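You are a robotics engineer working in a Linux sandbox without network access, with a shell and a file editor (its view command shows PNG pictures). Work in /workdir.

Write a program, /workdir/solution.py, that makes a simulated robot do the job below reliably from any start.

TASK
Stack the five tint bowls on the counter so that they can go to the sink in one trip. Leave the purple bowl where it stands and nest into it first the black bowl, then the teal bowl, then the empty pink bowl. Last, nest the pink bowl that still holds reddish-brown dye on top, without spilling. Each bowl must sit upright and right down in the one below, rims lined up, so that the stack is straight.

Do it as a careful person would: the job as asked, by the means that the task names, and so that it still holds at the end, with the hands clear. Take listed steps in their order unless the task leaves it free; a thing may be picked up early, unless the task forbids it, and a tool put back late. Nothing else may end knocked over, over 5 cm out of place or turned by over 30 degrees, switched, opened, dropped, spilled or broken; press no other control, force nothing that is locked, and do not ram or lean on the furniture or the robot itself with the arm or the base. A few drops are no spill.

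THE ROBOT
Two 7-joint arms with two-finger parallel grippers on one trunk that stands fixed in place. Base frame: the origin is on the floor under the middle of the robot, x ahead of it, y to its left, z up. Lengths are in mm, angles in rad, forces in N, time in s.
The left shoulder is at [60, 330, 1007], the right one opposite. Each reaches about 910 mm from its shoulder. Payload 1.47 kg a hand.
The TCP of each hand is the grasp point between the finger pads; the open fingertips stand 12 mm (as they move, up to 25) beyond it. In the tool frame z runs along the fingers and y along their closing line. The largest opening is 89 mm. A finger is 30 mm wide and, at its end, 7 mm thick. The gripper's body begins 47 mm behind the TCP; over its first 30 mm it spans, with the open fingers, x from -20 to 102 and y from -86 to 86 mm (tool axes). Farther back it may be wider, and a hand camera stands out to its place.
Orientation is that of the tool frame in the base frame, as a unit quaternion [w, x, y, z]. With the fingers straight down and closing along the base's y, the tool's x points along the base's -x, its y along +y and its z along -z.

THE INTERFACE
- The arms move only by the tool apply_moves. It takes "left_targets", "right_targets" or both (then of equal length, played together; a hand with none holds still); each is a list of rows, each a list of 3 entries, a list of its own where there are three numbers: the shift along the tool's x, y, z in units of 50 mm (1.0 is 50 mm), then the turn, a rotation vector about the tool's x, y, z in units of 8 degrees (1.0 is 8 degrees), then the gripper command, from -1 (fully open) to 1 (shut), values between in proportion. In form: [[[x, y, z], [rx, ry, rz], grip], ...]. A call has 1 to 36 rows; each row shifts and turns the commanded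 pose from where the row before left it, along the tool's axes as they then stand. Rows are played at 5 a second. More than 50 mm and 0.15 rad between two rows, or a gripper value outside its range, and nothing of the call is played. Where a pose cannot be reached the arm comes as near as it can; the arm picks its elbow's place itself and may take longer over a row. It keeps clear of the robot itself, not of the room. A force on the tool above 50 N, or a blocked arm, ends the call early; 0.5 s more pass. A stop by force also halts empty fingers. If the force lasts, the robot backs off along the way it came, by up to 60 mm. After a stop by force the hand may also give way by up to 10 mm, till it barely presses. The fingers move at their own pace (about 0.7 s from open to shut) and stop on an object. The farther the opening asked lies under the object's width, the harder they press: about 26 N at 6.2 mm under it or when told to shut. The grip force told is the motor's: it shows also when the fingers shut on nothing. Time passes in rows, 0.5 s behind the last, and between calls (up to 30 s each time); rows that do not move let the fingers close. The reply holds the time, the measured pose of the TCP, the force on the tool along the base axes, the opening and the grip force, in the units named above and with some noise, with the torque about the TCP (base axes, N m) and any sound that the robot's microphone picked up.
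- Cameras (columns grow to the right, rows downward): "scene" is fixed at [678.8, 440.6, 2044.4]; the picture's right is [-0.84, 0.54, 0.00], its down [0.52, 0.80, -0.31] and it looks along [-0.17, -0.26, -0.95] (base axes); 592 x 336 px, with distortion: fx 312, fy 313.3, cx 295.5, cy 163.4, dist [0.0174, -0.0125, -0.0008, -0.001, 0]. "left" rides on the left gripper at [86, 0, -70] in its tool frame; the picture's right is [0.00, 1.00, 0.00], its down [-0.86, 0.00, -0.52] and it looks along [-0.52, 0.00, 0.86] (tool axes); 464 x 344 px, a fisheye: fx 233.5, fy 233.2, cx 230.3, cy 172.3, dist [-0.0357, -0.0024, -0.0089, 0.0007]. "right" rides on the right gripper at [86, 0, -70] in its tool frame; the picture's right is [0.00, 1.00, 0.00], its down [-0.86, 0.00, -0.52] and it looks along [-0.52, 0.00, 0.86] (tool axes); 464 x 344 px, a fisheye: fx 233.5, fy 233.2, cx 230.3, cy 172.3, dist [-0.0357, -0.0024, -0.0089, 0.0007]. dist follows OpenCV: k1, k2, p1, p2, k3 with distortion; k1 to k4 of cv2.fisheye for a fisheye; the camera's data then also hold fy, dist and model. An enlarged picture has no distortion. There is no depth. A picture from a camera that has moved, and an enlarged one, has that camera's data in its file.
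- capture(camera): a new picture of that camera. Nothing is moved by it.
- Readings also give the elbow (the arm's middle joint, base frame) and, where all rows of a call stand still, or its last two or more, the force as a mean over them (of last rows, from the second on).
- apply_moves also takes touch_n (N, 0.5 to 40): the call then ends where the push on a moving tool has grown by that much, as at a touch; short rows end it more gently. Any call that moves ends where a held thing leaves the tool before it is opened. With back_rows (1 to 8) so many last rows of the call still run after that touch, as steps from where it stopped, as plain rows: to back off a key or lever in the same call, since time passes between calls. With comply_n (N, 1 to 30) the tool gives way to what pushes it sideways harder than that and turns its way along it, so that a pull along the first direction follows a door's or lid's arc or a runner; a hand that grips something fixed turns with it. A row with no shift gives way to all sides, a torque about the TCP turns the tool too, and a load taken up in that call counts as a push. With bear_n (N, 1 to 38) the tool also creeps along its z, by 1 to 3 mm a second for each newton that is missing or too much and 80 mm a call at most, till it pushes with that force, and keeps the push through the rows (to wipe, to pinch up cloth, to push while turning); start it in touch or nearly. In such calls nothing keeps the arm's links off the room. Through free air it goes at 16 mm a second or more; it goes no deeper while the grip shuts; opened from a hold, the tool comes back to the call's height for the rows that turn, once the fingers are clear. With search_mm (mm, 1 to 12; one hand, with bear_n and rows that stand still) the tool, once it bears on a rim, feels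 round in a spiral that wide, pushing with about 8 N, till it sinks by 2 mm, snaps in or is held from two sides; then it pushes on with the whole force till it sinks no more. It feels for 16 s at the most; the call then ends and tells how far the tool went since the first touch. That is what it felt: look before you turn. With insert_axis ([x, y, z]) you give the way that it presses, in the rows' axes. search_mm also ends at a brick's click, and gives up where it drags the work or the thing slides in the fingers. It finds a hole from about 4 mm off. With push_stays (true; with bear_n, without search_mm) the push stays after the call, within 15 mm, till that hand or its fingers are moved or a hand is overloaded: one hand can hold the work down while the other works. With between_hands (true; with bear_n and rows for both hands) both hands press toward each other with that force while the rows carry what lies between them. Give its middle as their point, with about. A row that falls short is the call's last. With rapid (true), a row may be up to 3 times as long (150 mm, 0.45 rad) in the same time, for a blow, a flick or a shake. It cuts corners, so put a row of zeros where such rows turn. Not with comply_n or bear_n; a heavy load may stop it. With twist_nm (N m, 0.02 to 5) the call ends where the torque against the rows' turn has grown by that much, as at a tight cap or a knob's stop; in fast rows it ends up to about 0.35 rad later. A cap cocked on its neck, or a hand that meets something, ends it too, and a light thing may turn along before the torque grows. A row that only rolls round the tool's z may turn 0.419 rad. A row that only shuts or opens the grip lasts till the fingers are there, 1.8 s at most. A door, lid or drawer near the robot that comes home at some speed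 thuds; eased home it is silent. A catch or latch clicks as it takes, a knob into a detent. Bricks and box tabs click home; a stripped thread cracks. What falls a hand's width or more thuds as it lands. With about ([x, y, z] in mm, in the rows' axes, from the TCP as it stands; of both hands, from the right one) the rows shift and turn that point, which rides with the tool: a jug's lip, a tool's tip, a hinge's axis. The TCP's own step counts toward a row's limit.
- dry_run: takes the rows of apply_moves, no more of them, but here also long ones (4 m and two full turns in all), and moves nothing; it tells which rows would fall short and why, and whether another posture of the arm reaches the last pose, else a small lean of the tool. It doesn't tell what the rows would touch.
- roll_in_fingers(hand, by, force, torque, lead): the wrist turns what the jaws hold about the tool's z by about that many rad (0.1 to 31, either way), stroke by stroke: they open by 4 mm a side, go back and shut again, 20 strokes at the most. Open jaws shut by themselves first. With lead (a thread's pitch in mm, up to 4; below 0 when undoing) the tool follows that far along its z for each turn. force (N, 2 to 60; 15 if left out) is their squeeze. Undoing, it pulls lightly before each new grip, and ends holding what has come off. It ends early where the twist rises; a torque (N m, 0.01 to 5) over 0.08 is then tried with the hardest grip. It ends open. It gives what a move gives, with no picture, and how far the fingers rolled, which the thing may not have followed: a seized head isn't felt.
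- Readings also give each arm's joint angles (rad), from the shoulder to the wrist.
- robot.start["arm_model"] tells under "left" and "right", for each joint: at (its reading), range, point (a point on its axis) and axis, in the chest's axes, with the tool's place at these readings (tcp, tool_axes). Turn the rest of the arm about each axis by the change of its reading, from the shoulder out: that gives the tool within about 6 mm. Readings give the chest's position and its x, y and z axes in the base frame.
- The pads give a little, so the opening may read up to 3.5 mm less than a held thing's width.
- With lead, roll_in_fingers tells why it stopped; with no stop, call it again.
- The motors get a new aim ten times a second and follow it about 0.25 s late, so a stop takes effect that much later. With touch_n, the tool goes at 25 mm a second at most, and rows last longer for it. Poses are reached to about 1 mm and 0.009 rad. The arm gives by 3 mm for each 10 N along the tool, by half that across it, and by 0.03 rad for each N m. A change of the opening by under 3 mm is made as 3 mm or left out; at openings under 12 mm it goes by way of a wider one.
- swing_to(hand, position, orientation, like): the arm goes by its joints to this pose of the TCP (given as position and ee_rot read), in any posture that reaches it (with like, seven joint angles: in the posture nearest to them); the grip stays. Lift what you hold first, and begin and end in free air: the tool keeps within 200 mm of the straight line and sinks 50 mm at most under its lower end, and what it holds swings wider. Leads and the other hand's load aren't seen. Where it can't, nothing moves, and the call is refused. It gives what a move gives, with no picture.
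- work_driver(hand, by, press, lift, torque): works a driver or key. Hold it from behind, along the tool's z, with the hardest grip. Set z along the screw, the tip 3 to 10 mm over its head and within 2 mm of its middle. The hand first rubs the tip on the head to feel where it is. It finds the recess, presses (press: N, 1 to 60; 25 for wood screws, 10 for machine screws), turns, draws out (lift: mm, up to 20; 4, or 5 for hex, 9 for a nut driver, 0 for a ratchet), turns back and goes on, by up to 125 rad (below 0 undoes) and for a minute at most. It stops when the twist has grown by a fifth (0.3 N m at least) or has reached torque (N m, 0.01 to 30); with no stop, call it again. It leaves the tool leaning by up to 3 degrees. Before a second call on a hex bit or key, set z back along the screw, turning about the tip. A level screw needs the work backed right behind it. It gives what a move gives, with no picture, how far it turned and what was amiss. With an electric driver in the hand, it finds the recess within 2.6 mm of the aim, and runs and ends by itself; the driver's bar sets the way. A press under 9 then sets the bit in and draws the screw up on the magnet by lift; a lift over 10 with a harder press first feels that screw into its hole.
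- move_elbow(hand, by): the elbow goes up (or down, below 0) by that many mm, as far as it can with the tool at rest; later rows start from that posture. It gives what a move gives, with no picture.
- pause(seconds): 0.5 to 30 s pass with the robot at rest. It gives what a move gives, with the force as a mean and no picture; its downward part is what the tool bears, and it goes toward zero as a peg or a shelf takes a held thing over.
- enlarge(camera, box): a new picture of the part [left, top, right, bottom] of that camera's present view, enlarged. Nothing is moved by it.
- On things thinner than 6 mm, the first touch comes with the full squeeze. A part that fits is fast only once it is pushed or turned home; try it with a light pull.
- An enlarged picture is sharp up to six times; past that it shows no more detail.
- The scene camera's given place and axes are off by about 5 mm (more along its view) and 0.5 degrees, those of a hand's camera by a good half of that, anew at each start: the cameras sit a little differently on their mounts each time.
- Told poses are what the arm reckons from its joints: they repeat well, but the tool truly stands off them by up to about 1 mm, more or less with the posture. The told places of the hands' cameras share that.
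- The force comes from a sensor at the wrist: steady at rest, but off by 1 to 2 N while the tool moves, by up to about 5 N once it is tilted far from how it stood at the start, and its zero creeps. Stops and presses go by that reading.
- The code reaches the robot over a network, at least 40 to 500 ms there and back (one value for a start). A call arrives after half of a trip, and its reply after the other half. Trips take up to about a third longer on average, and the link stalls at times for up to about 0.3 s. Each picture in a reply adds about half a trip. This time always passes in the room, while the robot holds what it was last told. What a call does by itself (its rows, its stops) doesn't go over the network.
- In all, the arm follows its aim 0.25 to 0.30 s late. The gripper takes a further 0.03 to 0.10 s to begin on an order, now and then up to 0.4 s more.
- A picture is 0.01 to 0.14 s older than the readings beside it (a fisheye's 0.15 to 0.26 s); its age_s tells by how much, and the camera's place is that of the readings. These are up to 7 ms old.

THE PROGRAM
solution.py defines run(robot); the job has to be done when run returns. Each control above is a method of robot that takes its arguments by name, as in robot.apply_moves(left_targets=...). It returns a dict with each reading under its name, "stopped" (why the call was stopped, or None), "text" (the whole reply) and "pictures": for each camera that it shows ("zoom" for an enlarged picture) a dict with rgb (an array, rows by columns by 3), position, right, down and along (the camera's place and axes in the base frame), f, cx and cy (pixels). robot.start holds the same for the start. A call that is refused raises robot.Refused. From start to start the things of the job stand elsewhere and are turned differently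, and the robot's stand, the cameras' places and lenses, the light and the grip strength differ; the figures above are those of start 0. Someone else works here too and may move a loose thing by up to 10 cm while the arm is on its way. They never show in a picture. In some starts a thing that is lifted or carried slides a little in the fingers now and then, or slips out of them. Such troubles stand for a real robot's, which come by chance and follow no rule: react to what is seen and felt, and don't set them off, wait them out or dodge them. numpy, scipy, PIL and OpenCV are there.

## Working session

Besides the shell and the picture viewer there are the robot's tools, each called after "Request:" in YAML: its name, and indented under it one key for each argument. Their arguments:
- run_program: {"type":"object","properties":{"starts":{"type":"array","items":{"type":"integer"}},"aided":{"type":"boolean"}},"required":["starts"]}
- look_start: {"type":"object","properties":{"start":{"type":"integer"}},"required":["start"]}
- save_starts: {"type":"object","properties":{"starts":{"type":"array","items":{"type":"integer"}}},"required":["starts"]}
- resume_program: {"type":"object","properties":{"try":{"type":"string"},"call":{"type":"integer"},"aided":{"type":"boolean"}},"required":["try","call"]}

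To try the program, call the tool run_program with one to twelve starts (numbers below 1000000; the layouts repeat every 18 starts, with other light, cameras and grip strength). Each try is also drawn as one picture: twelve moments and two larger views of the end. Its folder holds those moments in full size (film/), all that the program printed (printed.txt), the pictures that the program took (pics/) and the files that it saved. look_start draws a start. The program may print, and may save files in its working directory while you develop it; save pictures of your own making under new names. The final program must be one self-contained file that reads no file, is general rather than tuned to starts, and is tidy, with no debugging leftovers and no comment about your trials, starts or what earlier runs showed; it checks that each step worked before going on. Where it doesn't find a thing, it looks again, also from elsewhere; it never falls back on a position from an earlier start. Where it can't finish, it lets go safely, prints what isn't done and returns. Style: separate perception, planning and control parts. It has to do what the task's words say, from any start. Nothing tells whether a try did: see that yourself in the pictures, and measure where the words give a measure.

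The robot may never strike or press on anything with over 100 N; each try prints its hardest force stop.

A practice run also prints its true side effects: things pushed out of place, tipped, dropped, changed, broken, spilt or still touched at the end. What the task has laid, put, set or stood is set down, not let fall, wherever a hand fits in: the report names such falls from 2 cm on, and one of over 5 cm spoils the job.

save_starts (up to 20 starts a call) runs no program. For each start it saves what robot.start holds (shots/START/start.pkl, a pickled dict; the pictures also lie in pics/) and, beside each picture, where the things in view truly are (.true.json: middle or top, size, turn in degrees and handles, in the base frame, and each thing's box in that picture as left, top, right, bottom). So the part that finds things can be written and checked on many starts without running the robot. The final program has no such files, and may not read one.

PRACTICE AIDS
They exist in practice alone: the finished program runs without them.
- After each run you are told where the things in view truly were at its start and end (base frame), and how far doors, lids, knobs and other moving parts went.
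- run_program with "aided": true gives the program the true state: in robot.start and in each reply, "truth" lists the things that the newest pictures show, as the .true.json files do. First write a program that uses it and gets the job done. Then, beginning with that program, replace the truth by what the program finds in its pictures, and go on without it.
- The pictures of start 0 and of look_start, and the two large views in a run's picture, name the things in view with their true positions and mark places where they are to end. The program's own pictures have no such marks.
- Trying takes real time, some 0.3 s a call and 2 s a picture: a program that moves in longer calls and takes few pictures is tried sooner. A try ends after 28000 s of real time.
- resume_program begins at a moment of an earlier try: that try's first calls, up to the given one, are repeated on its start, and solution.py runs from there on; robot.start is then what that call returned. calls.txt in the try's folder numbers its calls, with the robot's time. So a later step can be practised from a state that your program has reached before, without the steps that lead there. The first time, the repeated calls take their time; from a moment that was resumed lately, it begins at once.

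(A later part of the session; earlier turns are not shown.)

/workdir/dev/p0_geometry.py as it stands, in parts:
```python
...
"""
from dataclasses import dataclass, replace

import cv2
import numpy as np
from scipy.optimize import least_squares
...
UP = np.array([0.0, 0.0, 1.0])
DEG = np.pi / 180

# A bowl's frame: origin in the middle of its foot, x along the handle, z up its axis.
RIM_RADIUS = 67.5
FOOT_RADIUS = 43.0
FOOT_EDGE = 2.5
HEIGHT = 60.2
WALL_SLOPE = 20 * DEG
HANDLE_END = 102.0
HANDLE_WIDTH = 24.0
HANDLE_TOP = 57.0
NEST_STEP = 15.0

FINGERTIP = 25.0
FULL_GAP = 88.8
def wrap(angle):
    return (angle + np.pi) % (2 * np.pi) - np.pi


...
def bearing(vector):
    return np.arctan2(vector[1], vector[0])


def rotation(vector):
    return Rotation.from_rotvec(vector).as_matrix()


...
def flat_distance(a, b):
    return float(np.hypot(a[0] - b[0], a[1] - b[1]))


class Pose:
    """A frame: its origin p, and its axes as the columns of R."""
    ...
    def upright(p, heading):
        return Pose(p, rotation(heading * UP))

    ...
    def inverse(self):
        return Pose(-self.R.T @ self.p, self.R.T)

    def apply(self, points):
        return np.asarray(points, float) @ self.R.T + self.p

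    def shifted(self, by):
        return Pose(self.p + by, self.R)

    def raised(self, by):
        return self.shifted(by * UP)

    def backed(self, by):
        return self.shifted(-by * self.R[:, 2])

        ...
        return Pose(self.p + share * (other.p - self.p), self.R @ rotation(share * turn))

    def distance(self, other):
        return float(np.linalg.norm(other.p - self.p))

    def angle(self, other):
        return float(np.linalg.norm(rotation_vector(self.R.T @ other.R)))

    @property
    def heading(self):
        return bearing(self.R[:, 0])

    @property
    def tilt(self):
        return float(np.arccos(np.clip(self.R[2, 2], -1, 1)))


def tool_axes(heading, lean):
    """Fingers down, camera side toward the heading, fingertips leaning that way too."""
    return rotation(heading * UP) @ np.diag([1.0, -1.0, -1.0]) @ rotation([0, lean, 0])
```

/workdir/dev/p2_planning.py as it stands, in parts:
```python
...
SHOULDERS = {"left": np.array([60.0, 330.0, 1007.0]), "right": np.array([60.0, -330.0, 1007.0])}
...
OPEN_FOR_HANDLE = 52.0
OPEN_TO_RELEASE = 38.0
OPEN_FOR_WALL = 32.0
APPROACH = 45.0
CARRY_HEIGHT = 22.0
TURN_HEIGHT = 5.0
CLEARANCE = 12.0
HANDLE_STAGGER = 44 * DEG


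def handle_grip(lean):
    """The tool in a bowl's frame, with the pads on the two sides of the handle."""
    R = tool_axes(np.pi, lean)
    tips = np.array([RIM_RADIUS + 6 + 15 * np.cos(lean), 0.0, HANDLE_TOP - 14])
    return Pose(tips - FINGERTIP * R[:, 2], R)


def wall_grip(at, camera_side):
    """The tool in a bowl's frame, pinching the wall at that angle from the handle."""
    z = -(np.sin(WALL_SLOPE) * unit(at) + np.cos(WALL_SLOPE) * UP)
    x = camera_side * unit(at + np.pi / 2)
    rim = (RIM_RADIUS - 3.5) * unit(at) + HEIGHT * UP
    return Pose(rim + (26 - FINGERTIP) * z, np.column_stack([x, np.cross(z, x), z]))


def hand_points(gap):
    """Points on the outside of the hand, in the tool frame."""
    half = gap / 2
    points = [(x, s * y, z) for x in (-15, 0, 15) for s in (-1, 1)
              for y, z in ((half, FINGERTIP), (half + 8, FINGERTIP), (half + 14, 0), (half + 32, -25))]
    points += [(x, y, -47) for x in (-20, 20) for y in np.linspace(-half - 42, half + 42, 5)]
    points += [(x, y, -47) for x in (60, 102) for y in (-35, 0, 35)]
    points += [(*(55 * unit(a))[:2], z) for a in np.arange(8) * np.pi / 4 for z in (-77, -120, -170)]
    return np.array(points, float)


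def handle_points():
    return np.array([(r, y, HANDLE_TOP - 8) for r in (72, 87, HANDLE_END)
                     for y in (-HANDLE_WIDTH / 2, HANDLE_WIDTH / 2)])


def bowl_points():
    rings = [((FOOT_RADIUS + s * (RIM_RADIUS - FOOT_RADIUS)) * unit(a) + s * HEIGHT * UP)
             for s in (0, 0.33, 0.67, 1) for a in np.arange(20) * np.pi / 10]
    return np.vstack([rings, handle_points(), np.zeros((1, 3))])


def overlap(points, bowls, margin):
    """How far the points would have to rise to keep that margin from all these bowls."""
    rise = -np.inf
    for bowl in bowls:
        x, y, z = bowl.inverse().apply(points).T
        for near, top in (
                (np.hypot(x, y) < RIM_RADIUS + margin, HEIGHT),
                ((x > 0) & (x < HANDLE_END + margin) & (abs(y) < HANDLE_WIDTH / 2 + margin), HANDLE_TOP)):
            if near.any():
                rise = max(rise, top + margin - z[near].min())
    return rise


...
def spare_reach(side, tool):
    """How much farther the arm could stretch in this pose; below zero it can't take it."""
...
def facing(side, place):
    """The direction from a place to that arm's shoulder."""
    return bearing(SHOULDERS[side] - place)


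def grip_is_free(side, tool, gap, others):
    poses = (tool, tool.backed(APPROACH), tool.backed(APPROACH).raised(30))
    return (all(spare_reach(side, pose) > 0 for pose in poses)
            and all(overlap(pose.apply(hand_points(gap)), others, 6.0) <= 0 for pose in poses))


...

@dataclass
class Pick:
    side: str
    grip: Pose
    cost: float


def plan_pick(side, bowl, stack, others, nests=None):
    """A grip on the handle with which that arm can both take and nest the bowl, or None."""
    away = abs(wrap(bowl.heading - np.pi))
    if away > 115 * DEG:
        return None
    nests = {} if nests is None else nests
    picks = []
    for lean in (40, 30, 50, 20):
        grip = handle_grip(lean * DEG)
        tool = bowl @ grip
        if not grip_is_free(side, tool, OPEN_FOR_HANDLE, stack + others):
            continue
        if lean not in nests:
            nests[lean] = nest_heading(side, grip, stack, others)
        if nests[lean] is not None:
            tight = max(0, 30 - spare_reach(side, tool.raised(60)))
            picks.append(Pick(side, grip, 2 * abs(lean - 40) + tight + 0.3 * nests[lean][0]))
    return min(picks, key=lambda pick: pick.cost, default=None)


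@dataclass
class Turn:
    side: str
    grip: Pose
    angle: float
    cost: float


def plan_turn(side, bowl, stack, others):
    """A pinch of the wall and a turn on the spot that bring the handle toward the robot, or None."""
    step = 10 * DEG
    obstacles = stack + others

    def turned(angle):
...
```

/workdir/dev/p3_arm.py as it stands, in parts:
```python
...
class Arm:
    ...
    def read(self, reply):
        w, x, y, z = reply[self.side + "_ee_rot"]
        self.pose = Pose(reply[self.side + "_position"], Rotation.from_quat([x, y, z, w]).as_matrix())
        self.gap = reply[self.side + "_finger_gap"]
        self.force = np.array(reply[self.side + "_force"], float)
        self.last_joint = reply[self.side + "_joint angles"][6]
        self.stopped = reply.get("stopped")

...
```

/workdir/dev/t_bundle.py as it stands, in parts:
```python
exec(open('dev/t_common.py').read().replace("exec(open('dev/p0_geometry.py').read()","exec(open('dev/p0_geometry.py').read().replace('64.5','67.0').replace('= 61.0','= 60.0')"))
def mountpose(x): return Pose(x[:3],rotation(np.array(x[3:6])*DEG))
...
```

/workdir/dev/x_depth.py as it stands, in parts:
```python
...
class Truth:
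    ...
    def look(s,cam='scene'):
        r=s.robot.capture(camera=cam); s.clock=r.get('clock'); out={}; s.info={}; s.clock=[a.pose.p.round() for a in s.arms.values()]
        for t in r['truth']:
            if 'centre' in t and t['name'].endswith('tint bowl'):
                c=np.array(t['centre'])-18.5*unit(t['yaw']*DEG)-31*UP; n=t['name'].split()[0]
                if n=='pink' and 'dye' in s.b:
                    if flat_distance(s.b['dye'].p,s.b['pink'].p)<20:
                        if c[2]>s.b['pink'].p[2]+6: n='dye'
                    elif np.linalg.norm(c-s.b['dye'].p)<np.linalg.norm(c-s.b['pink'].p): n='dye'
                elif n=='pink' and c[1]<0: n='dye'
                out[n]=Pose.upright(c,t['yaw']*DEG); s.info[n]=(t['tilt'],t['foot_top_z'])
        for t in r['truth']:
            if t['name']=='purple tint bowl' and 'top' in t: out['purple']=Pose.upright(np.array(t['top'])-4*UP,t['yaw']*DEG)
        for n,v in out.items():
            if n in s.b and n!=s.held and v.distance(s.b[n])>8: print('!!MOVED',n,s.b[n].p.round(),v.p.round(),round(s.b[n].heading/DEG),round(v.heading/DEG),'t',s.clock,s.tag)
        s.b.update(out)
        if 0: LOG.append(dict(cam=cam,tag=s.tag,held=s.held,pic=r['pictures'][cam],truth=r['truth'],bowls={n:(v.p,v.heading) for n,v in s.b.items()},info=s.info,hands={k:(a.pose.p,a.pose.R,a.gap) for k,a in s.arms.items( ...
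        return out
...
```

```bash
cd /workdir && python3 - <<'E'
s=open('dev/p0_geometry.py').read()
s=s.replace("from dataclasses import dataclass, replace","from dataclasses import dataclass")
s=s.replace("NEST_STEP = 15.0\n","""NEST_STEP = 13.5
# The wall has ten facets: a bowl sits deepest with its facets on those of the one below.
FACET = 36 * DEG
""")
s=s.replace("HANDLE_END = 102.0","HANDLE_END = 103.0")
s=s.replace('''    @property
    def heading(self):''','''    def nudged(self, change, pivot):
        """Shifted by change[:3] and turned by change[3:] about the pivot, all in its own axes."""
        R = rotation(change[3:])
        return self @ Pose(change[:3] + pivot - R @ pivot, R)

    @property
    def heading(self):''')
s+='''

def ring(radius, height, count=48):
    angles = np.arange(count) * 2 * np.pi / count
    return np.column_stack([radius * np.cos(angles), radius * np.sin(angles), np.full(count, height)])


def block(xs, ys, zs):
    """Points on a box, close enough to follow a fisheye's bent lines."""
    return np.array([(x, y, z) for x in np.linspace(*xs, 3) for y in np.linspace(*ys, 3)
                     for z in np.linspace(*zs, 3)])


def hand_points(gap):
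    """Points on the outside of the hand, in the tool frame."""
    half = gap / 2
    points = [(x, s * y, z) for x in (-15, 0, 15) for s in (-1, 1)
              for y, z in ((half, FINGERTIP), (half + 8, FINGERTIP), (half + 14, 0), (half + 32, -25))]
    points += [(x, y, -47) for x in (-20, 20) for y in np.linspace(-half - 42, half + 42, 5)]
    points += [(x, y, -47) for x in (60, 102) for y in (-35, 0, 35)]
    return np.vstack([points] + [ring(55.0, z, 8) for z in (-77.0, -120.0, -170.0)])


BODY = np.vstack([ring(RIM_RADIUS, HEIGHT), ring(FOOT_RADIUS, 0.0)])
HANDLE = block((RIM_RADIUS, HANDLE_END), (-HANDLE_WIDTH / 2, HANDLE_WIDTH / 2), (HANDLE_TOP - 8, HANDLE_TOP))
'''
s=s.replace("DEG = np.pi / 180\n","ORIGIN = np.zeros(3)\nDEG = np.pi / 180\n")
open('dev/p0_geometry.py','w').write(s)
E
cat > dev/p1_vision.py <<'E'


# ======================================================================
# Perception
# ======================================================================

# The bowls from the bottom of the stack up, with their colours.
COLOURS = {"purple": "purple", "black": "black", "teal": "teal", "pink": "pink", "dye": "pink"}
# Hue in degrees, and the saturation from which a pixel counts as that colour.
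TINTS = {"purple": (268, 0.20), "teal": (178, 0.24), "pink": (338, 0.25)}
# Against a light counter a dark colour ends so many pixels inside the true outline.
EDGE_INSET = {"purple": 0.9, "black": 0.5, "teal": 0.3, "pink": 0.05}
DYE_LEVEL = 20.0
DYE_HUE_SHIFT = 14.0

USUAL_COUNTER = 900.0
WORK_MIDDLE = np.array([680.0, 0.0])
WORK_SPAN = np.array([250.0, 650.0])

# How far each kind of pose may be off its guess: three shifts, three turns.
MOUNT_SPREAD = {"scene": (5, 5, 8) + (0.5 * DEG,) * 3, "hand": (2.5, 2.5, 3) + (0.3 * DEG,) * 3}
ROUGH = (20, 20, 10, 0, 0, 0)
STANDING = (20, 20, 1.5, 0, 0, 0)
LEANING = (20, 20, 20, 15 * DEG, 15 * DEG, 0)
PIVOTING = (0.1, 0.3, 0.1, 0.3 * DEG, 10 * DEG, 0)
SLIDING = (5, 1, 5, 1 * DEG, 10 * DEG, 0)


def own_hand_blocks(gap):
    """The parts of a hand that its own camera sees, in the tool frame."""
    half = gap / 2
    tip = FINGERTIP - 13 * (gap / FULL_GAP) ** 3
    blocks = [block((-20, 40), (-50, 50), (-70, -47))]
    for s in (-1, 1):
        blocks.append(block((-16, 16), (s * (half - 1), s * (half + 11)), (-25, tip)))
        blocks.append(block((-18, 18), (s * (half - 3), s * (half + 24)), (-50, -16)))
        blocks.append(block((-20, 20), (s * half, s * (half + 42)), (-60, -34)))
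    return blocks


class View:
    """A picture with its camera, and the part of it that the robot leaves clear."""

    def __init__(self, name, picture, mount, blocks):
        self.name = name
        self.picture = picture
        self.told = Pose(picture["position"], np.column_stack([picture[k] for k in ("right", "down", "along")]))
        self.camera = self.told @ mount
        rgb = cv2.GaussianBlur(np.asarray(picture["rgb"], np.float32) / 255, (0, 0), 0.6)
        self.hsv = cv2.cvtColor(rgb, cv2.COLOR_RGB2HSV)
        self.maps = {}
        self.clear = np.zeros(rgb.shape[:2], np.float32)
        self.clear[2:-2, 2:-2] = 1
        if picture.get("model") == "fisheye":
            rows, columns = np.indices(self.clear.shape)
            self.clear[np.hypot(columns - picture["cx"], rows - picture["cy"]) > 0.97 * picture["f"]] = 0
        self.clear = self.without(blocks)

    def project(self, points, camera=None):
        x, y, z = np.moveaxis((camera or self.camera).inverse().apply(points), -1, 0)
        k = self.picture["dist"]
        if self.picture.get("model") == "fisheye":
            r = np.hypot(x, y) + 1e-9
            angle = np.minimum(np.arctan2(r, z), 1.3)
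            scale = angle * np.polyval([k[3], k[2], k[1], k[0], 1], angle ** 2) / r
            u, v = x * scale, y * scale
        else:
            z = np.maximum(z, 0.4 * np.hypot(x, y) + 1e-6)
            u, v = x / z, y / z
            r2 = np.minimum(u * u + v * v, 2.0)
            scale = np.polyval([k[4], k[1], k[0], 1], r2)
            u, v = (u * scale + 2 * k[2] * u * v + k[3] * (r2 + 2 * u * u),
                    v * scale + 2 * k[3] * u * v + k[2] * (r2 + 2 * v * v))
        return np.stack([u * self.picture["f"] + self.picture["cx"], v * self.picture["fy"] + self.picture["cy"]], -1)

    def without(self, blocks):
        """The clear part of the picture, less what these convex blocks of points cover."""
        mask = self.clear.copy()
        for points in blocks:
            if (self.camera.inverse().apply(points)[:, 2] > 0).all():
                hull = cv2.convexHull(np.round(self.project(points)).astype(np.int32))
                cv2.fillConvexPoly(mask, hull, 0)
                cv2.polylines(mask, [hull], True, 0, 3)
        return mask

    def likeness(self, colour):
        """For each pixel, from 0 to 1, how well it fits that colour."""
        if colour not in self.maps:
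            hue, saturation, value = np.moveaxis(self.hsv, -1, 0)
            if colour == "black":
                grey = (saturation < 0.3) & (value > 0.3) & (self.clear > 0)
                light = np.median(value[grey]) if grey.any() else 0.6
                fit = np.clip((0.72 - value / light) / 0.36, 0, 1)
                fit *= np.clip((0.12 - saturation * value) / 0.05, 0, 1)
            else:
                aim, least = TINTS[colour]
                off = abs((hue - aim + 180) % 360 - 180)
                fit = np.clip(0.5 + (saturation - least) / 0.24, 0, 1)
                fit *= np.clip((36 - off) / 16, 0, 1) * np.clip((value - 0.06) / 0.08, 0, 1)
            self.maps[colour] = fit.astype(np.float32)
        return self.maps[colour]

    def distance(self, bowl):
        return float(np.linalg.norm(bowl.apply(0.7 * HEIGHT * UP) - self.camera.p))

    def pixel_size(self, bowl):
        return self.distance(bowl) / self.picture["f"]


def sample(image, pixels):
    """The image's values at these pixels; zero outside it."""
    flat = np.asarray(pixels, np.float32).reshape(-1, 2)
    padded = np.pad(flat, ((0, -len(flat) % 1024), (0, 0))).reshape(-1, 1024, 2)
    values = cv2.remap(image, padded, None, cv2.INTER_LINEAR)
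    return values.ravel()[:len(flat)].reshape(np.shape(pixels)[:-1])


@dataclass
class Shape:
    """What shows of a bowl: all of it, only its "rim", or only its "base" under other bowls."""
    colour: str
    shows: str = "all"
    height: float = 0.0

    def outline(self, eye):
        """The outline as seen from the eye: rows of point, tangent and a point on the coloured side."""
        lift = self.height * UP
        rim, foot = ring(RIM_RADIUS, HEIGHT, 72) + lift, ring(FOOT_RADIUS, FOOT_EDGE, 72) + lift
        around = np.cross(UP, ring(1.0, 0.0, 72))
        slope = 0.0 if self.shows == "rim" else WALL_SLOPE
        near = ((eye - rim) * ring(np.cos(slope), -np.sin(slope), 72)).sum(axis=1) > 0
        rows = []
        if self.shows != "base":
            rows += [(rim[k], around[k], HEIGHT * UP + lift) for k in np.nonzero(~near)[0]]
        if self.shows != "rim":
            rows += [(foot[k], around[k], FOOT_EDGE * UP + lift) for k in np.nonzero(near)[0][::2]]
            for k in np.nonzero(near != np.roll(near, 1))[0]:
                rise = rim[k] - foot[k]
                for point in foot[k] + np.linspace(0.2, 0.85, 8)[:, None] * rise:
                    rows.append((point, rise / HEIGHT, point * UP))
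        return np.array(rows).reshape(-1, 3, 3)


@dataclass
class Edges:
    """Where points of a bowl's outline were found in a view."""
    view: View
    points: np.ndarray
    pixels: np.ndarray
    normals: np.ndarray
    size: float
    sought: int

    def misses(self, bowl, camera=None):
        """How far the outline of a bowl in this pose lies from them, in units of their accuracy."""
        shift = self.view.project(bowl.apply(self.points), camera) - self.pixels
        return (shift * self.normals).sum(axis=1) * self.size / max(0.8, 0.45 * self.size)


def trace(view, shape, bowl, clear, reach):
    """Look across the shape's outline, up to reach mm either way, for the edge of its colour."""
    rows = shape.outline(bowl.inverse().apply(view.camera.p))
    if not len(rows):
        return None
    size = view.pixel_size(bowl)
    pixels = view.project(bowl.apply(rows[:, 0]))
    along = view.project(bowl.apply(rows[:, 0] + rows[:, 1])) - pixels
    normals = along[:, ::-1] * [1, -1] / (np.linalg.norm(along, axis=1, keepdims=True) + 1e-9)
    normals *= np.sign(((pixels - view.project(bowl.apply(rows[:, 2]))) * normals).sum(axis=1, keepdims=True))
    step = max(0.5, 0.6 / size)
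    width, count = 5, max(4, int(reach / size / step))
    offsets = (np.arange(-count - width, count + width) + 0.5) * step
    across = pixels[:, None] + offsets[:, None] * normals[:, None]
    sums = np.pad(np.cumsum(sample(view.likeness(shape.colour), across), axis=1), ((0, 0), (1, 0)))
    drop = (2 * sums[:, width:-width] - sums[:, :-2 * width] - sums[:, 2 * width:]) / width
    best = np.argmax(drop - 0.15 * np.linspace(-1, 1, 2 * count + 1) ** 2, axis=1).clip(1, 2 * count - 1)
    before, peak, after = (drop[np.arange(len(rows)), best + k] for k in (-1, 0, 1))
    fine = np.clip((after - before) / (2 * np.maximum(2 * peak - before - after, 1e-3)), -1, 1)
    found = pixels + ((best - count + fine) * step + EDGE_INSET[shape.colour])[:, None] * normals
    sought = np.all([sample(clear, pixels + side * width * step * normals) > 0.99 for side in (-1, 0, 1)], axis=0)
    good = sought & (peak > 0.3) & (sample(clear, found) > 0.99)
    return Edges(view, rows[good, 0], found[good], normals[good], size, int(sought.sum()))


def soften(misses, scale):
    """Misses whose squares grow only slowly beyond the scale, so that stray edges count little."""
    return np.sign(misses) * scale * np.sqrt(np.log1p((misses / scale) ** 2))


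@dataclass
class Fit:
    """A pose, with the count of outline points that bear it out and their share of those in view."""
    pose: Pose
    edges: list
    count: int
    share: float

    @property
    def good(self):
        return self.share > 0.5 and self.count >= 20


def fit_bowl(view, shapes, guess, spread, hidden=(), reaches=(14, 6, 3), pivot=HEIGHT * UP):
    """Lay the shapes' outlines on their edges; hidden lists blocks of points that stand in the way."""
    free = np.diag(np.array(spread, float))[:, np.array(spread) > 0]
    clear = view.without(hidden)
    change, bowl = np.zeros(free.shape[1]), guess
    for reach in reaches:
        edges = [found for shape in shapes if (found := trace(view, shape, bowl, clear, reach))]
        if sum(len(e.points) for e in edges) < 8:
            return Fit(guess, [], 0, 0.0)

        def misses(x):
            pose = guess.nudged(free @ x, pivot)
            return np.concatenate([soften(e.misses(pose), reach / 3) for e in edges] + [x])

        change = least_squares(misses, change, method="lm", max_nfev=200).x
        bowl = guess.nudged(free @ change, pivot)
    count = sum(int((abs(e.misses(bowl)) < 2.0).sum()) for e in edges)
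    return Fit(bowl, edges, count, count / sum(e.sought for e in edges))


def fit_handle(sights, colour, bowl, within=np.pi):
    """The bowl turned so that its handle lies where the sights show it, or None if they show none.

    A sight is a view with the blocks that stand in its way.
    """
    turns = np.arange(-within, within, 2 * DEG)
    radii = np.linspace(RIM_RADIUS + 5, HANDLE_END - 6, 6)
    strips = [np.array([(r, y, HANDLE_TOP - 3) for r in radii for y in ys])
              for ys in ((-7, 0, 7), (-24, -19), (19, 24))]
    coloured, seen = np.zeros((2, 3, len(turns)))
    for view, hidden in sights:
        clear = view.without([bowl.apply(BODY), *hidden]) / max(1.0, view.pixel_size(bowl))
        for k, strip in enumerate(strips):
            pixels = view.project(bowl.apply(np.einsum("tij,pj->tpi", rotation(turns[:, None] * UP), strip)))
            weight = sample(clear, pixels)
            coloured[k] += (sample(view.likeness(colour), pixels) * weight).mean(axis=1)
            seen[k] += weight.mean(axis=1)
    score = np.array([1, -0.5, -0.5]) @ (coloured / np.maximum(seen, 0.4 * seen.max() + 1e-6))
    if score.max() < 0.45:
        return None
    near = abs(wrap(turns - turns[score.argmax()])) < 12 * DEG
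    weight = np.maximum(score - 0.6 * score.max(), 0) * near
    return bowl @ Pose.upright(ORIGIN, bearing([weight @ np.cos(turns), weight @ np.sin(turns)]))


def search(view, colour, height, around, span):
    """Places where an upright bowl of this colour may stand with its foot at that height, the best first."""
    cell = 4.0
    xs, ys = (around[k] + np.arange(-span[k] - 90, span[k] + 91, cell) for k in (0, 1))
    plane = np.stack([*np.meshgrid(xs, ys, indexing="ij"), np.full((len(xs), len(ys)), height + HEIGHT)], -1)
    pixels = view.project(plane)
    clear = sample(view.clear, pixels)
    colours = sample(view.likeness(colour), pixels) * clear
    radius = cell * np.hypot(*np.meshgrid(*[np.arange(-22, 23)] * 2))

    def mean(inner, outer):
        kernel = ((radius > inner) & (radius < outer)).astype(np.float32)
        seen = np.maximum(cv2.filter2D(clear, -1, kernel, borderType=cv2.BORDER_CONSTANT), 0.5 * kernel.sum())
        return cv2.filter2D(colours, -1, kernel, borderType=cv2.BORDER_CONSTANT) / seen

    score = mean(RIM_RADIUS - 20, RIM_RADIUS - 2) - mean(RIM_RADIUS + 2, RIM_RADIUS + 18)
    peaks = np.argwhere((score == cv2.dilate(score, np.ones((15, 15), np.uint8))) & (score > 0.25))
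    places = [(xs[i], ys[j]) for i, j in sorted(peaks, key=lambda at: -score[tuple(at)])]
    return [place for place in places if (abs(np.subtract(place, around[:2])) <= span).all()][:5]


def floor_hue_shift(view, bowl):
    """By how many degrees of hue a bowl's floor is browner than its wall; None if the view doesn't show both."""
    eye = bowl.inverse().apply(view.camera.p)
    hues = []
    for points in (np.vstack([ring(r, DYE_LEVEL, 16) for r in (10, 22, 34)]), ring(RIM_RADIUS - 9, HEIGHT - 12)):
        at_rim = points + (eye - points) * (HEIGHT - points[0, 2]) / (eye[2] - points[0, 2])
        pixels = view.project(bowl.apply(points))
        shown = (np.hypot(at_rim[:, 0], at_rim[:, 1]) < RIM_RADIUS - 6) & (sample(view.clear, pixels) > 0.99)
        if shown.sum() < 10:
            return None
        columns, rows = np.round(pixels[shown]).astype(int).T
        hues.append(np.median((view.hsv[rows, columns, 0] + 180) % 360))
    return float(hues[0] - hues[1])


def adjust(sightings, bowls):
    """The camera mounts and the bowls' places, all on one counter, that agree best with the sightings.

    A sighting is a bowl's name with its edges in one view.
    """
    cameras = sorted({edges.view.name for _, edges in sightings})
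    spreads = np.array([MOUNT_SPREAD.get(camera, MOUNT_SPREAD["hand"]) for camera in cameras])

    def unpack(x):
        changes = x[:spreads.size].reshape(-1, 6) * spreads
        mounts = {camera: Pose(change[:3], rotation(change[3:])) for camera, change in zip(cameras, changes)}
        shifts = 50 * x[spreads.size:-1].reshape(-1, 2)
        return mounts, {name: bowl.shifted([*shift, 50 * x[-1]]) for (name, bowl), shift in zip(bowls.items(), shifts)}

    def misses(x, scale):
        mounts, poses = unpack(x)
        return np.concatenate([0.5 * soften(e.misses(poses[name], e.view.told @ mounts[e.view.name]), scale)
                               for name, e in sightings] + [x])

    x = np.zeros(spreads.size + 2 * len(bowls) + 1)
    for scale in (6.0, 1.2):
        x = least_squares(misses, x, args=(scale,), max_nfev=12).x
    return unpack(x)


class Scene:
    """What is known of the bowls, kept up to date from pictures."""

    def __init__(self, robot, arms):
        self.robot = robot
        self.arms = arms
        self.mounts = dict.fromkeys(("scene", *arms), Pose.upright(ORIGIN, 0))
        self.counter = USUAL_COUNTER
        self.bowls = {}
        self.stack = ["purple"]
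        self.unsure = set()

    @property
    def top(self):
        return self.bowls[self.stack[-1]]

    def stacked(self):
        return [self.bowls[name] for name in self.stack]

    def loose(self, but):
        return [bowl for name, bowl in self.bowls.items() if name != but and name not in self.stack]

    def view(self, camera, picture=None):
        blocks = []
        for arm in self.arms.values():
            if arm.side == camera:
                blocks += [arm.pose.apply(points) for points in own_hand_blocks(arm.gap)]
            else:
                hand = arm.pose.apply(hand_points(arm.gap))
                blocks += [hand[:-16], hand[-24:]]
        picture = picture or self.robot.capture(camera=camera)["pictures"][camera]
        return View(camera, picture, self.mounts[camera], blocks)

    def group(self, name):
        """The bowls that move as one with this one, from the lowest up."""
        return self.stack if name in self.stack else [name]

    def shapes(self, name):
        if len(self.group(name)) == 1:
            return [Shape(COLOURS[name])]
        return [Shape("purple", "base"), Shape(COLOURS[self.stack[-1]], "rim", self.top.p[2] - self.counter)]

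    def in_the_way(self, name, view):
        """Blocks of points for the other bowls that stand nearer to the camera than this one."""
        near = view.distance(self.bowls[name])
        return [bowl.apply(part) for other, bowl in self.bowls.items() for part in (BODY, HANDLE)
                if other not in self.group(name) and view.distance(bowl) < near]

    def vacant(self, place, name):
        return all(flat_distance(place, bowl.p) > RIM_RADIUS for other, bowl in self.bowls.items()
                   if other not in self.group(name) and COLOURS[other] == COLOURS[self.group(name)[-1]])

    def seek(self, name, view, around, span, spread, hidden=()):
        """The best fit for a bowl, or for the stack, standing on the counter somewhere around a place."""
        shapes = self.shapes(name)
        R = self.bowls[name].R if name in self.bowls else np.eye(3)
        fits = [fit_bowl(view, shapes, Pose([*place, self.counter], R), spread, hidden)
                for place in search(view, shapes[-1].colour, self.counter + shapes[-1].height, around, span)
                if self.vacant(place, name)]
        return max((fit for fit in fits if fit.good and fit.share > 0.6), key=lambda fit: fit.count, default=None)

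    def discover(self, view):
        """Enter the bowls not yet known that the view shows; True once all are known."""
        for name in COLOURS:
            if name not in self.bowls and (fit := self.seek(name, view, WORK_MIDDLE, WORK_SPAN, ROUGH)):
                self.bowls[name] = Pose.upright([*fit.pose.p[:2], self.counter], 0)
        return len(self.bowls) == len(COLOURS)

    def calibrate(self, views):
        """From views all round, find the camera mounts, the counter's height and the bowls' exact places."""
        sightings = []
        for view in views:
            for name, bowl in self.bowls.items():
                fit = self.seek(name, view, bowl.p, (120, 120), ROUGH, self.in_the_way(name, view))
                if fit and (view.name == "scene" or view.distance(bowl) < 520):
                    if view.name != "scene" and flat_distance(fit.pose.p, bowl.p) > 35:
                        sightings = [(other, edges) for other, edges in sightings if other != name]
                        self.bowls[name] = Pose.upright([*fit.pose.p[:2], self.counter], 0)
                    sightings.append((name, fit.edges[0]))
        if any(sum(edges.view.name == side for _, edges in sightings) < 4 for side in self.arms):
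            return False
        mounts, self.bowls = adjust(sightings, self.bowls)
        self.mounts.update(mounts)
        self.counter = self.top.p[2]
        for view in views:
            view.camera = view.told @ self.mounts[view.name]
        for name, bowl in self.bowls.items():
            seen_in = [edges.view for other, edges in sightings if other == name]
            turned = fit_handle([(view, self.in_the_way(name, view)) for view in seen_in], COLOURS[name], bowl)
            self.bowls[name] = turned or bowl
            if turned is None:
                self.unsure.add(name)
        return True

    def tell_dye(self, views):
        """Name the two pink bowls by what they hold; False if the views don't tell them apart."""
        holds = {}
        for name in ("pink", "dye"):
            shifts = [shift for view in views if (shift := floor_hue_shift(view, self.bowls[name])) is not None]
            holds[name] = np.median(shifts) > DYE_HUE_SHIFT if shifts else None
        if None in holds.values() or holds["pink"] == holds["dye"]:
            return False
        if holds["pink"]:
            self.bowls["pink"], self.bowls["dye"] = self.bowls["dye"], self.bowls["pink"]
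            self.unsure = {{"pink": "dye", "dye": "pink"}.get(name, name) for name in self.unsure}
        return True

    def follow(self, name, view, span=130):
        """Bring a bowl on the counter, or the stack, up to date; False if the view doesn't show it."""
        group = self.group(name)
        old = self.bowls[group[0]]
        hidden = self.in_the_way(name, view)
        handles = [self.bowls[member].apply(HANDLE) for member in group]
        fit = fit_bowl(view, self.shapes(name), old, STANDING, hidden + handles)
        if not fit.good:
            fit = self.seek(group[0], view, old.p, (span, span), STANDING, hidden)
            if fit is None:
                return False
        size = view.pixel_size(old)
        shift = flat_distance(fit.pose.p, old.p)
        if shift > 4 + 3 * size:
            self.unsure.add(group[0])
        if size < 1.0 or group[0] in self.unsure:
            self.move(group, Pose((fit.pose.p - old.p) * [1, 1, 0], np.eye(3)))
        if group[0] in self.unsure:
            top = self.bowls[group[-1]]
            if turned := fit_handle([(view, self.in_the_way(name, view))], COLOURS[group[-1]], top):
                self.move(group, turned @ top.inverse())
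                self.unsure.discard(group[0])
        return True

    def move(self, group, motion):
        for name in group:
            self.bowls[name] = motion @ self.bowls[name]

    def update(self, view, but=None):
        """Follow all that stands on the counter near enough to be seen well."""
        for name, bowl in self.bowls.items():
            on_counter = abs(bowl.p[2] - self.counter) < 1
            if name != but and on_counter and (view.name == "scene" or view.distance(bowl) < 600):
                self.follow(name, view)

    def aim_at_handle(self, name, view):
        """Refine the direction of a bowl's handle from close by; False if it isn't where it was thought to be."""
        turned = fit_handle([(view, self.in_the_way(name, view))], COLOURS[name], self.bowls[name], 30 * DEG)
        self.bowls[name] = turned or self.bowls[name]
        return turned is not None

    def find_in_stack(self, name, view, heading):
        """Look for a bowl that lies in the stack's top one, straight or not; False if none does."""
        shapes = [Shape(COLOURS[name], "rim")]
        guesses = [Pose.upright(self.top.p + rise * UP, heading) for rise in (NEST_STEP, 2 * NEST_STEP, 3 * NEST_STEP)]
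        fits = [fit_bowl(view, shapes, guess, LEANING, reaches=(25, 12, 6, 3)) for guess in guesses]
        fit = max(fits, key=lambda fit: fit.count)
        if not fit.good or fit.pose.p[2] < self.top.p[2] + NEST_STEP / 2:
            return False
        self.bowls[name] = fit.pose
        self.aim_at_handle(name, view)
        self.unsure.discard(name)
        return True

    def measure_grasped(self, name, view, tool):
        """The bowl between the shut fingers, as it still stands; None if it isn't there."""
        bowl = self.bowls[name]
        guess = bowl @ Pose.upright(ORIGIN, bearing(-bowl.R.T @ tool.R[:, 0]))
        fit = fit_bowl(view, [Shape(COLOURS[name], "rim")], guess, (8, 8, 3, 0, 0, 0))
        return fit.pose if fit.good else None

    def measure_carried(self, name, view, tool, grip):
        """The carried bowl, which may have slid in the fingers since the grip was measured; None if unseen."""
        guess = tool @ grip.inverse()
        shapes = [Shape(COLOURS[name], "rim")]
        loose = fit_bowl(view, shapes, guess, SLIDING, reaches=(25, 12, 6, 3), pivot=grip.p)
        if not loose.good:
            return None
        if np.linalg.norm(loose.pose.apply(grip.p) - tool.p) > 5:
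            return loose.pose
        pivoted = loose.pose.shifted(tool.p - loose.pose.apply(grip.p))
        return fit_bowl(view, shapes, pivoted, PIVOTING, reaches=(6, 3), pivot=grip.p).pose
E
python3 - <<'E'
s=open('/workdir/dev/p2_planning.py').read()
a=s.index("def hand_points"); b=s.index("def overlap")
s=s[:a]+'''def bowl_points():
    """Points on the outside of a bowl, in its frame."""
    rings = [ring(FOOT_RADIUS + s * (RIM_RADIUS - FOOT_RADIUS), s * HEIGHT, 20) for s in (0, 0.33, 0.67, 1)]
    return np.vstack([*rings, HANDLE, ORIGIN])


'''+s[b:]
s=s.replace("handle_points()","HANDLE")
s=s.replace("CLEARANCE = 12.0\nHANDLE_STAGGER = 44 * DEG\n","CLEARANCE = 9.0\n# A carried bowl may sag in the fingers by this much between two looks.\nSAG = 8 * DEG\n")
s=s.replace("RIM_RADIUS + 6 + 15","RIM_RADIUS + 3.5 + 15")
a=s.index("def grip_is_free"); b=s.index("@dataclass\nclass Turn")
s=s[:a]+'''def grip_is_free(side, tool, gap, obstacles):
    poses = (tool, tool.backed(APPROACH), tool.backed(APPROACH).raised(30))
    return (all(spare_reach(side, pose) > 0 for pose in poses)
            and all(overlap(pose.apply(hand_points(gap)), obstacles, 4.0) <= 0 for pose in poses))


def over(bowl, top):
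    """Whether the bowl is in or above the other."""
    return flat_distance(bowl.p, top.p) < FOOT_RADIUS


@dataclass
class Seat:
    pose: Pose
    cost: float


def plan_seat(side, grip, stack, others):
    """The next bowl's place in the stack, its handle where the fingers have room; None if there is none."""
    top = stack[-1]
    seats = []
    for heading in top.heading + FACET * np.arange(1, 10):
        offset = abs(wrap(heading - facing(side, top.p)))
        pose = Pose.upright(top.p + NEST_STEP * UP, heading)
        tool = pose @ grip
        spare = min(spare_reach(side, tool), spare_reach(side, tool.raised(HEIGHT + 20)))
        if offset < 80 * DEG and spare > 0 and grip_is_free(side, tool, OPEN_TO_RELEASE, others):
            crowded = sum(abs(wrap(heading - low.heading)) < FACET / 2 for low in stack[-2:-1])
            seats.append(Seat(pose, offset / DEG + 25 * crowded + max(0, 30 - spare)))
    return min(seats, key=lambda seat: seat.cost, default=None)


def carry_path(start, goal, grip, obstacles, counter):
    """Poses of a bowl from start to above goal: low over the counter, and up where it must."""
    sagged = Pose.upright(ORIGIN, 0).nudged(np.array([0, 0, 0, 0, -SAG, 0]), grip.p)
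    points = np.vstack([bowl_points(), sagged.apply(bowl_points()), grip.apply(hand_points(HANDLE_WIDTH))])
    turn = wrap(goal.heading - np.pi) - wrap(start.heading - np.pi)
    count = int(max(flat_distance(start.p, goal.p) / 8, abs(turn) / (4 * DEG))) + 2
    path = []
    for share in np.linspace(0, 1, count):
        place = start.p + share * (goal.p - start.p)
        pose = Pose.upright([*place[:2], counter + CARRY_HEIGHT], start.heading + share * turn)
        path.append(pose.raised(max(0, overlap(pose.apply(points), obstacles, CLEARANCE))))
    heights = np.array([pose.p[2] for pose in path])
    ramp = 12.0 * abs(np.arange(count)[:, None] - np.arange(count))
    return [pose.raised(z - pose.p[2]) for pose, z in zip(path, (heights - ramp).max(axis=1))]


@dataclass
class Pick:
    grip: Pose
    gap: float
    cost: float


def plan_pick(side, bowl, stack, others):
    """A grip on the handle with which that arm can both take and nest the bowl, or None."""
    if abs(wrap(bowl.heading - np.pi)) > 115 * DEG:
        return None
    gap, obstacles = (OPEN_TO_RELEASE, others) if over(bowl, stack[-1]) else (OPEN_FOR_HANDLE, stack + others)
    picks = []
    for lean, cost in ((45, 0), (40, 8), (52, 14), (34, 40), (25, 80)):
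        grip = handle_grip(lean * DEG)
        if grip_is_free(side, bowl @ grip, gap, obstacles) and (seat := plan_seat(side, grip, stack, others)):
            tight = max(0, 30 - spare_reach(side, (bowl @ grip).raised(60)))
            picks.append(Pick(grip, gap, cost + tight + 0.3 * seat.cost))
            if picks[-1].cost < 15:
                break
    return min(picks, key=lambda pick: pick.cost, default=None)


'''+s[b:]
a=s.index("@dataclass\nclass Turn")
s=s[:a]+'''@dataclass
class Turn:
    grip: Pose
    gap: float
    angle: float
    cost: float


def plan_turn(side, bowl, stack, others):
    """A pinch of the wall and a turn on the spot that bring the handle toward the robot, or None."""
    step = 10 * DEG
    obstacles = stack + others
    front = round(wrap(facing(side, bowl.p) - bowl.heading) / step)

    def turned(count):
        return Pose.upright(bowl.p, bowl.heading + count * step)

    @cache
    def handle_clear(count):
        return overlap(turned(count).apply(HANDLE), obstacles, 1.0) <= 0

    @cache
    def hand_clear(at, camera):
        return abs(at - front) <= 9 and grip_is_free(side, bowl @ wall_grip(at * step, camera), OPEN_FOR_WALL, obstacles)

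    @cache
    def end_cost(count):
        pick = plan_pick(side, turned(count), stack, others)
        return 200 if pick is None else pick.cost

    def steps_left(count):
        """How far the handle has still to turn to the front, by a way that is clear."""
        ways = [range(count, end, 1 if end > count else -1) for end in (front - 36, front, front + 36)]
        return min((len(way) for way in ways if all(map(handle_clear, way))), default=abs(front - count) + 18)

    turns = []
    for first, camera, way in product(range(front - 9, front + 10), (-1, 1), (-1, 1)):
        if abs(wrap(first * step)) < 34 * DEG or not hand_clear(first, camera):
            continue
        count = way
        while hand_clear(first + count, camera) and handle_clear(count):
            swing = max(abs(first - front), abs(first + count - front))
            cost = end_cost(count) + 6 * steps_left(count) + 3 * swing + abs(count)
            turns.append(Turn(wall_grip(first * step, camera), OPEN_FOR_WALL, count * step, cost))
            count += way
    return min(turns, key=lambda turn: turn.cost, default=None)


def view_pose(side, target, lean, roll, distance):
    """A tool pose within reach from which the hand's camera has the target in the clear part of its picture."""
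    camera = np.array([86.0, 0.0, -70.0])
    sight = np.array([-np.sin(22 * DEG), 0.0, np.cos(22 * DEG)])
    for more in np.arange(0, 41, 5) * DEG:
        R = tool_axes(facing(side, target) + np.pi, lean + more) @ rotation(roll * UP)
        pose = Pose(target - R @ (camera + distance * sight), R)
        if spare_reach(side, pose) > 20:
            break
    return pose


def survey_poses(side, target):
    """Views of a place that differ enough to show how the camera sits on the hand."""
    outward = np.sign(SHOULDERS[side][1])
    return [view_pose(side, target, lean * DEG, outward * roll * DEG, distance)
            for lean, roll, distance in ((25, -60, 250), (42, 0, 190), (25, 60, 250))]


def lookouts(side, counter):
    """Poses from which that hand's camera overlooks its half of the counter."""
    outward = np.sign(SHOULDERS[side][1])
    return [view_pose(side, np.array([WORK_MIDDLE[0], outward * y, counter + HEIGHT]), 40 * DEG, 0, 340)
            for y in (150, 430)]


def park_pose(side, stack_foot):
    """Out of the other arm's way, with the camera on the stack."""
    outward = np.sign(SHOULDERS[side][1])
    place = np.array([500.0, stack_foot[1] + outward * 360, stack_foot[2] + 190])
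    return Pose(place, tool_axes(bearing(stack_foot - place) + outward * 15 * DEG, 70 * DEG))
'''
open('/workdir/dev/p2_planning.py','w').write(s)
s=open('/workdir/dev/p0_geometry.py').read()
s=s.replace("from dataclasses import dataclass\n","from dataclasses import dataclass\nfrom functools import cache\nfrom itertools import product\n")
open('/workdir/dev/p0_geometry.py','w').write(s)
E
cat dev/t_plan.py
```

```text
import json,time,sys
sys.path.insert(0,'.')
from solution import *
for s in range(18):
    b={}
    for t in json.load(open(f'shots/{s}/pics/000_scene.true.json'))['things']:
        if 'centre' in t and t['name'].endswith('tint bowl'):
            c=np.array(t['centre'])-18.5*unit(t['yaw']*DEG)-31*UP; n=t['name'].split()[0]
            if n=='pink' and c[1]<0: n='dye'
            b[n]=Pose.upright(c,t['yaw']*DEG)
        if t['name']=='purple tint bowl' and 'top' in t: b['purple']=Pose.upright(np.array(t['top'])-4*UP,t['yaw']*DEG)
    st=['purple']; out=[]; t0=time.time()
    for n,side in [('black','left'),('teal','right'),('pink','left'),('dye','right')]:
        o=f'{n} {b[n].heading/DEG:.0f}:'
        for i in range(4):
            S=[b[k] for k in st]; O=[v for k,v in b.items() if k not in st and k!=n]
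            p=plan_pick(side,b[n],S,O)
            if p:
                h=nest_heading(side,p.grip,S,O)[1]; o+=f' pick{np.degrees(np.arccos(-p.grip.R[2,2])):.0f}>{h/DEG%360:.0f}'
                seat=Pose.upright(S[-1].p+15*UP,h); m=min(spare_reach(side,q@p.grip) for q in carry_path(b[n],seat,p.grip,S+O,905)); o+=f'({m:.0f})'
                b[n]=seat; st.append(n); break
            p=plan_turn(side,b[n],S,O)
            if not p: o+=' NONE'; break
            o+=f' turn{p.angle/DEG:.0f}'; b[n]=Pose.upright(b[n].p,b[n].heading+p.angle)
        out.append(o)
    print(s,' | '.join(out),round(time.time()-t0,1))
```

```bash
cd /workdir && wc -l dev/p*.py && sed -n 1,60p dev/p0_geometry.py && grep -n "^def \|^class " dev/p2_planning.py
```

```text
  145 dev/p0_geometry.py
  487 dev/p1_vision.py
  225 dev/p2_planning.py
   91 dev/p3_arm.py
  948 total
"""Nest four tint bowls into the purple one.

Each bowl is carried by its handle.  A bowl whose handle is out of reach is first
taken by its wall and turned on the spot.  Lengths are in mm, angles in rad.
"""
from dataclasses import dataclass
from functools import cache
from itertools import product

import cv2
import numpy as np
from scipy.optimize import least_squares
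from scipy.spatial.transform import Rotation

# ======================================================================
# Geometry
# ======================================================================

UP = np.array([0.0, 0.0, 1.0])
ORIGIN = np.zeros(3)
DEG = np.pi / 180

# A bowl's frame: origin in the middle of its foot, x along the handle, z up its axis.
RIM_RADIUS = 67.5
FOOT_RADIUS = 43.0
FOOT_EDGE = 2.5
HEIGHT = 60.2
WALL_SLOPE = 20 * DEG
HANDLE_END = 103.0
HANDLE_WIDTH = 24.0
HANDLE_TOP = 57.0
NEST_STEP = 13.5
# The wall has ten facets: a bowl sits deepest with its facets on those of the one below.
FACET = 36 * DEG

FINGERTIP = 25.0
FULL_GAP = 88.8


def wrap(angle):
    return (angle + np.pi) % (2 * np.pi) - np.pi


def unit(angle):
    return np.array([np.cos(angle), np.sin(angle), 0.0])


def bearing(vector):
    return np.arctan2(vector[1], vector[0])


def rotation(vector):
    return Rotation.from_rotvec(vector).as_matrix()


def rotation_vector(matrix):
    return Rotation.from_matrix(matrix).as_rotvec()


def flat_distance(a, b):
23:def handle_grip(lean):
30:def wall_grip(at, camera_side):
38:def bowl_points():
44:def overlap(points, bowls, margin):
57:def wrist_turn(side, tool):
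61:def spare_reach(side, tool):
71:def facing(side, place):
76:def grip_is_free(side, tool, gap, obstacles):
82:def over(bowl, top):
88:class Seat:
93:def plan_seat(side, grip, stack, others):
108:def carry_path(start, goal, grip, obstacles, counter):
125:class Pick:
131:def plan_pick(side, bowl, stack, others):
148:class Turn:
155:def plan_turn(side, bowl, stack, others):
195:def view_pose(side, target, lean, roll, distance):
207:def survey_poses(side, target):
214:def lookouts(side, counter):
221:def park_pose(side, stack_foot):
```

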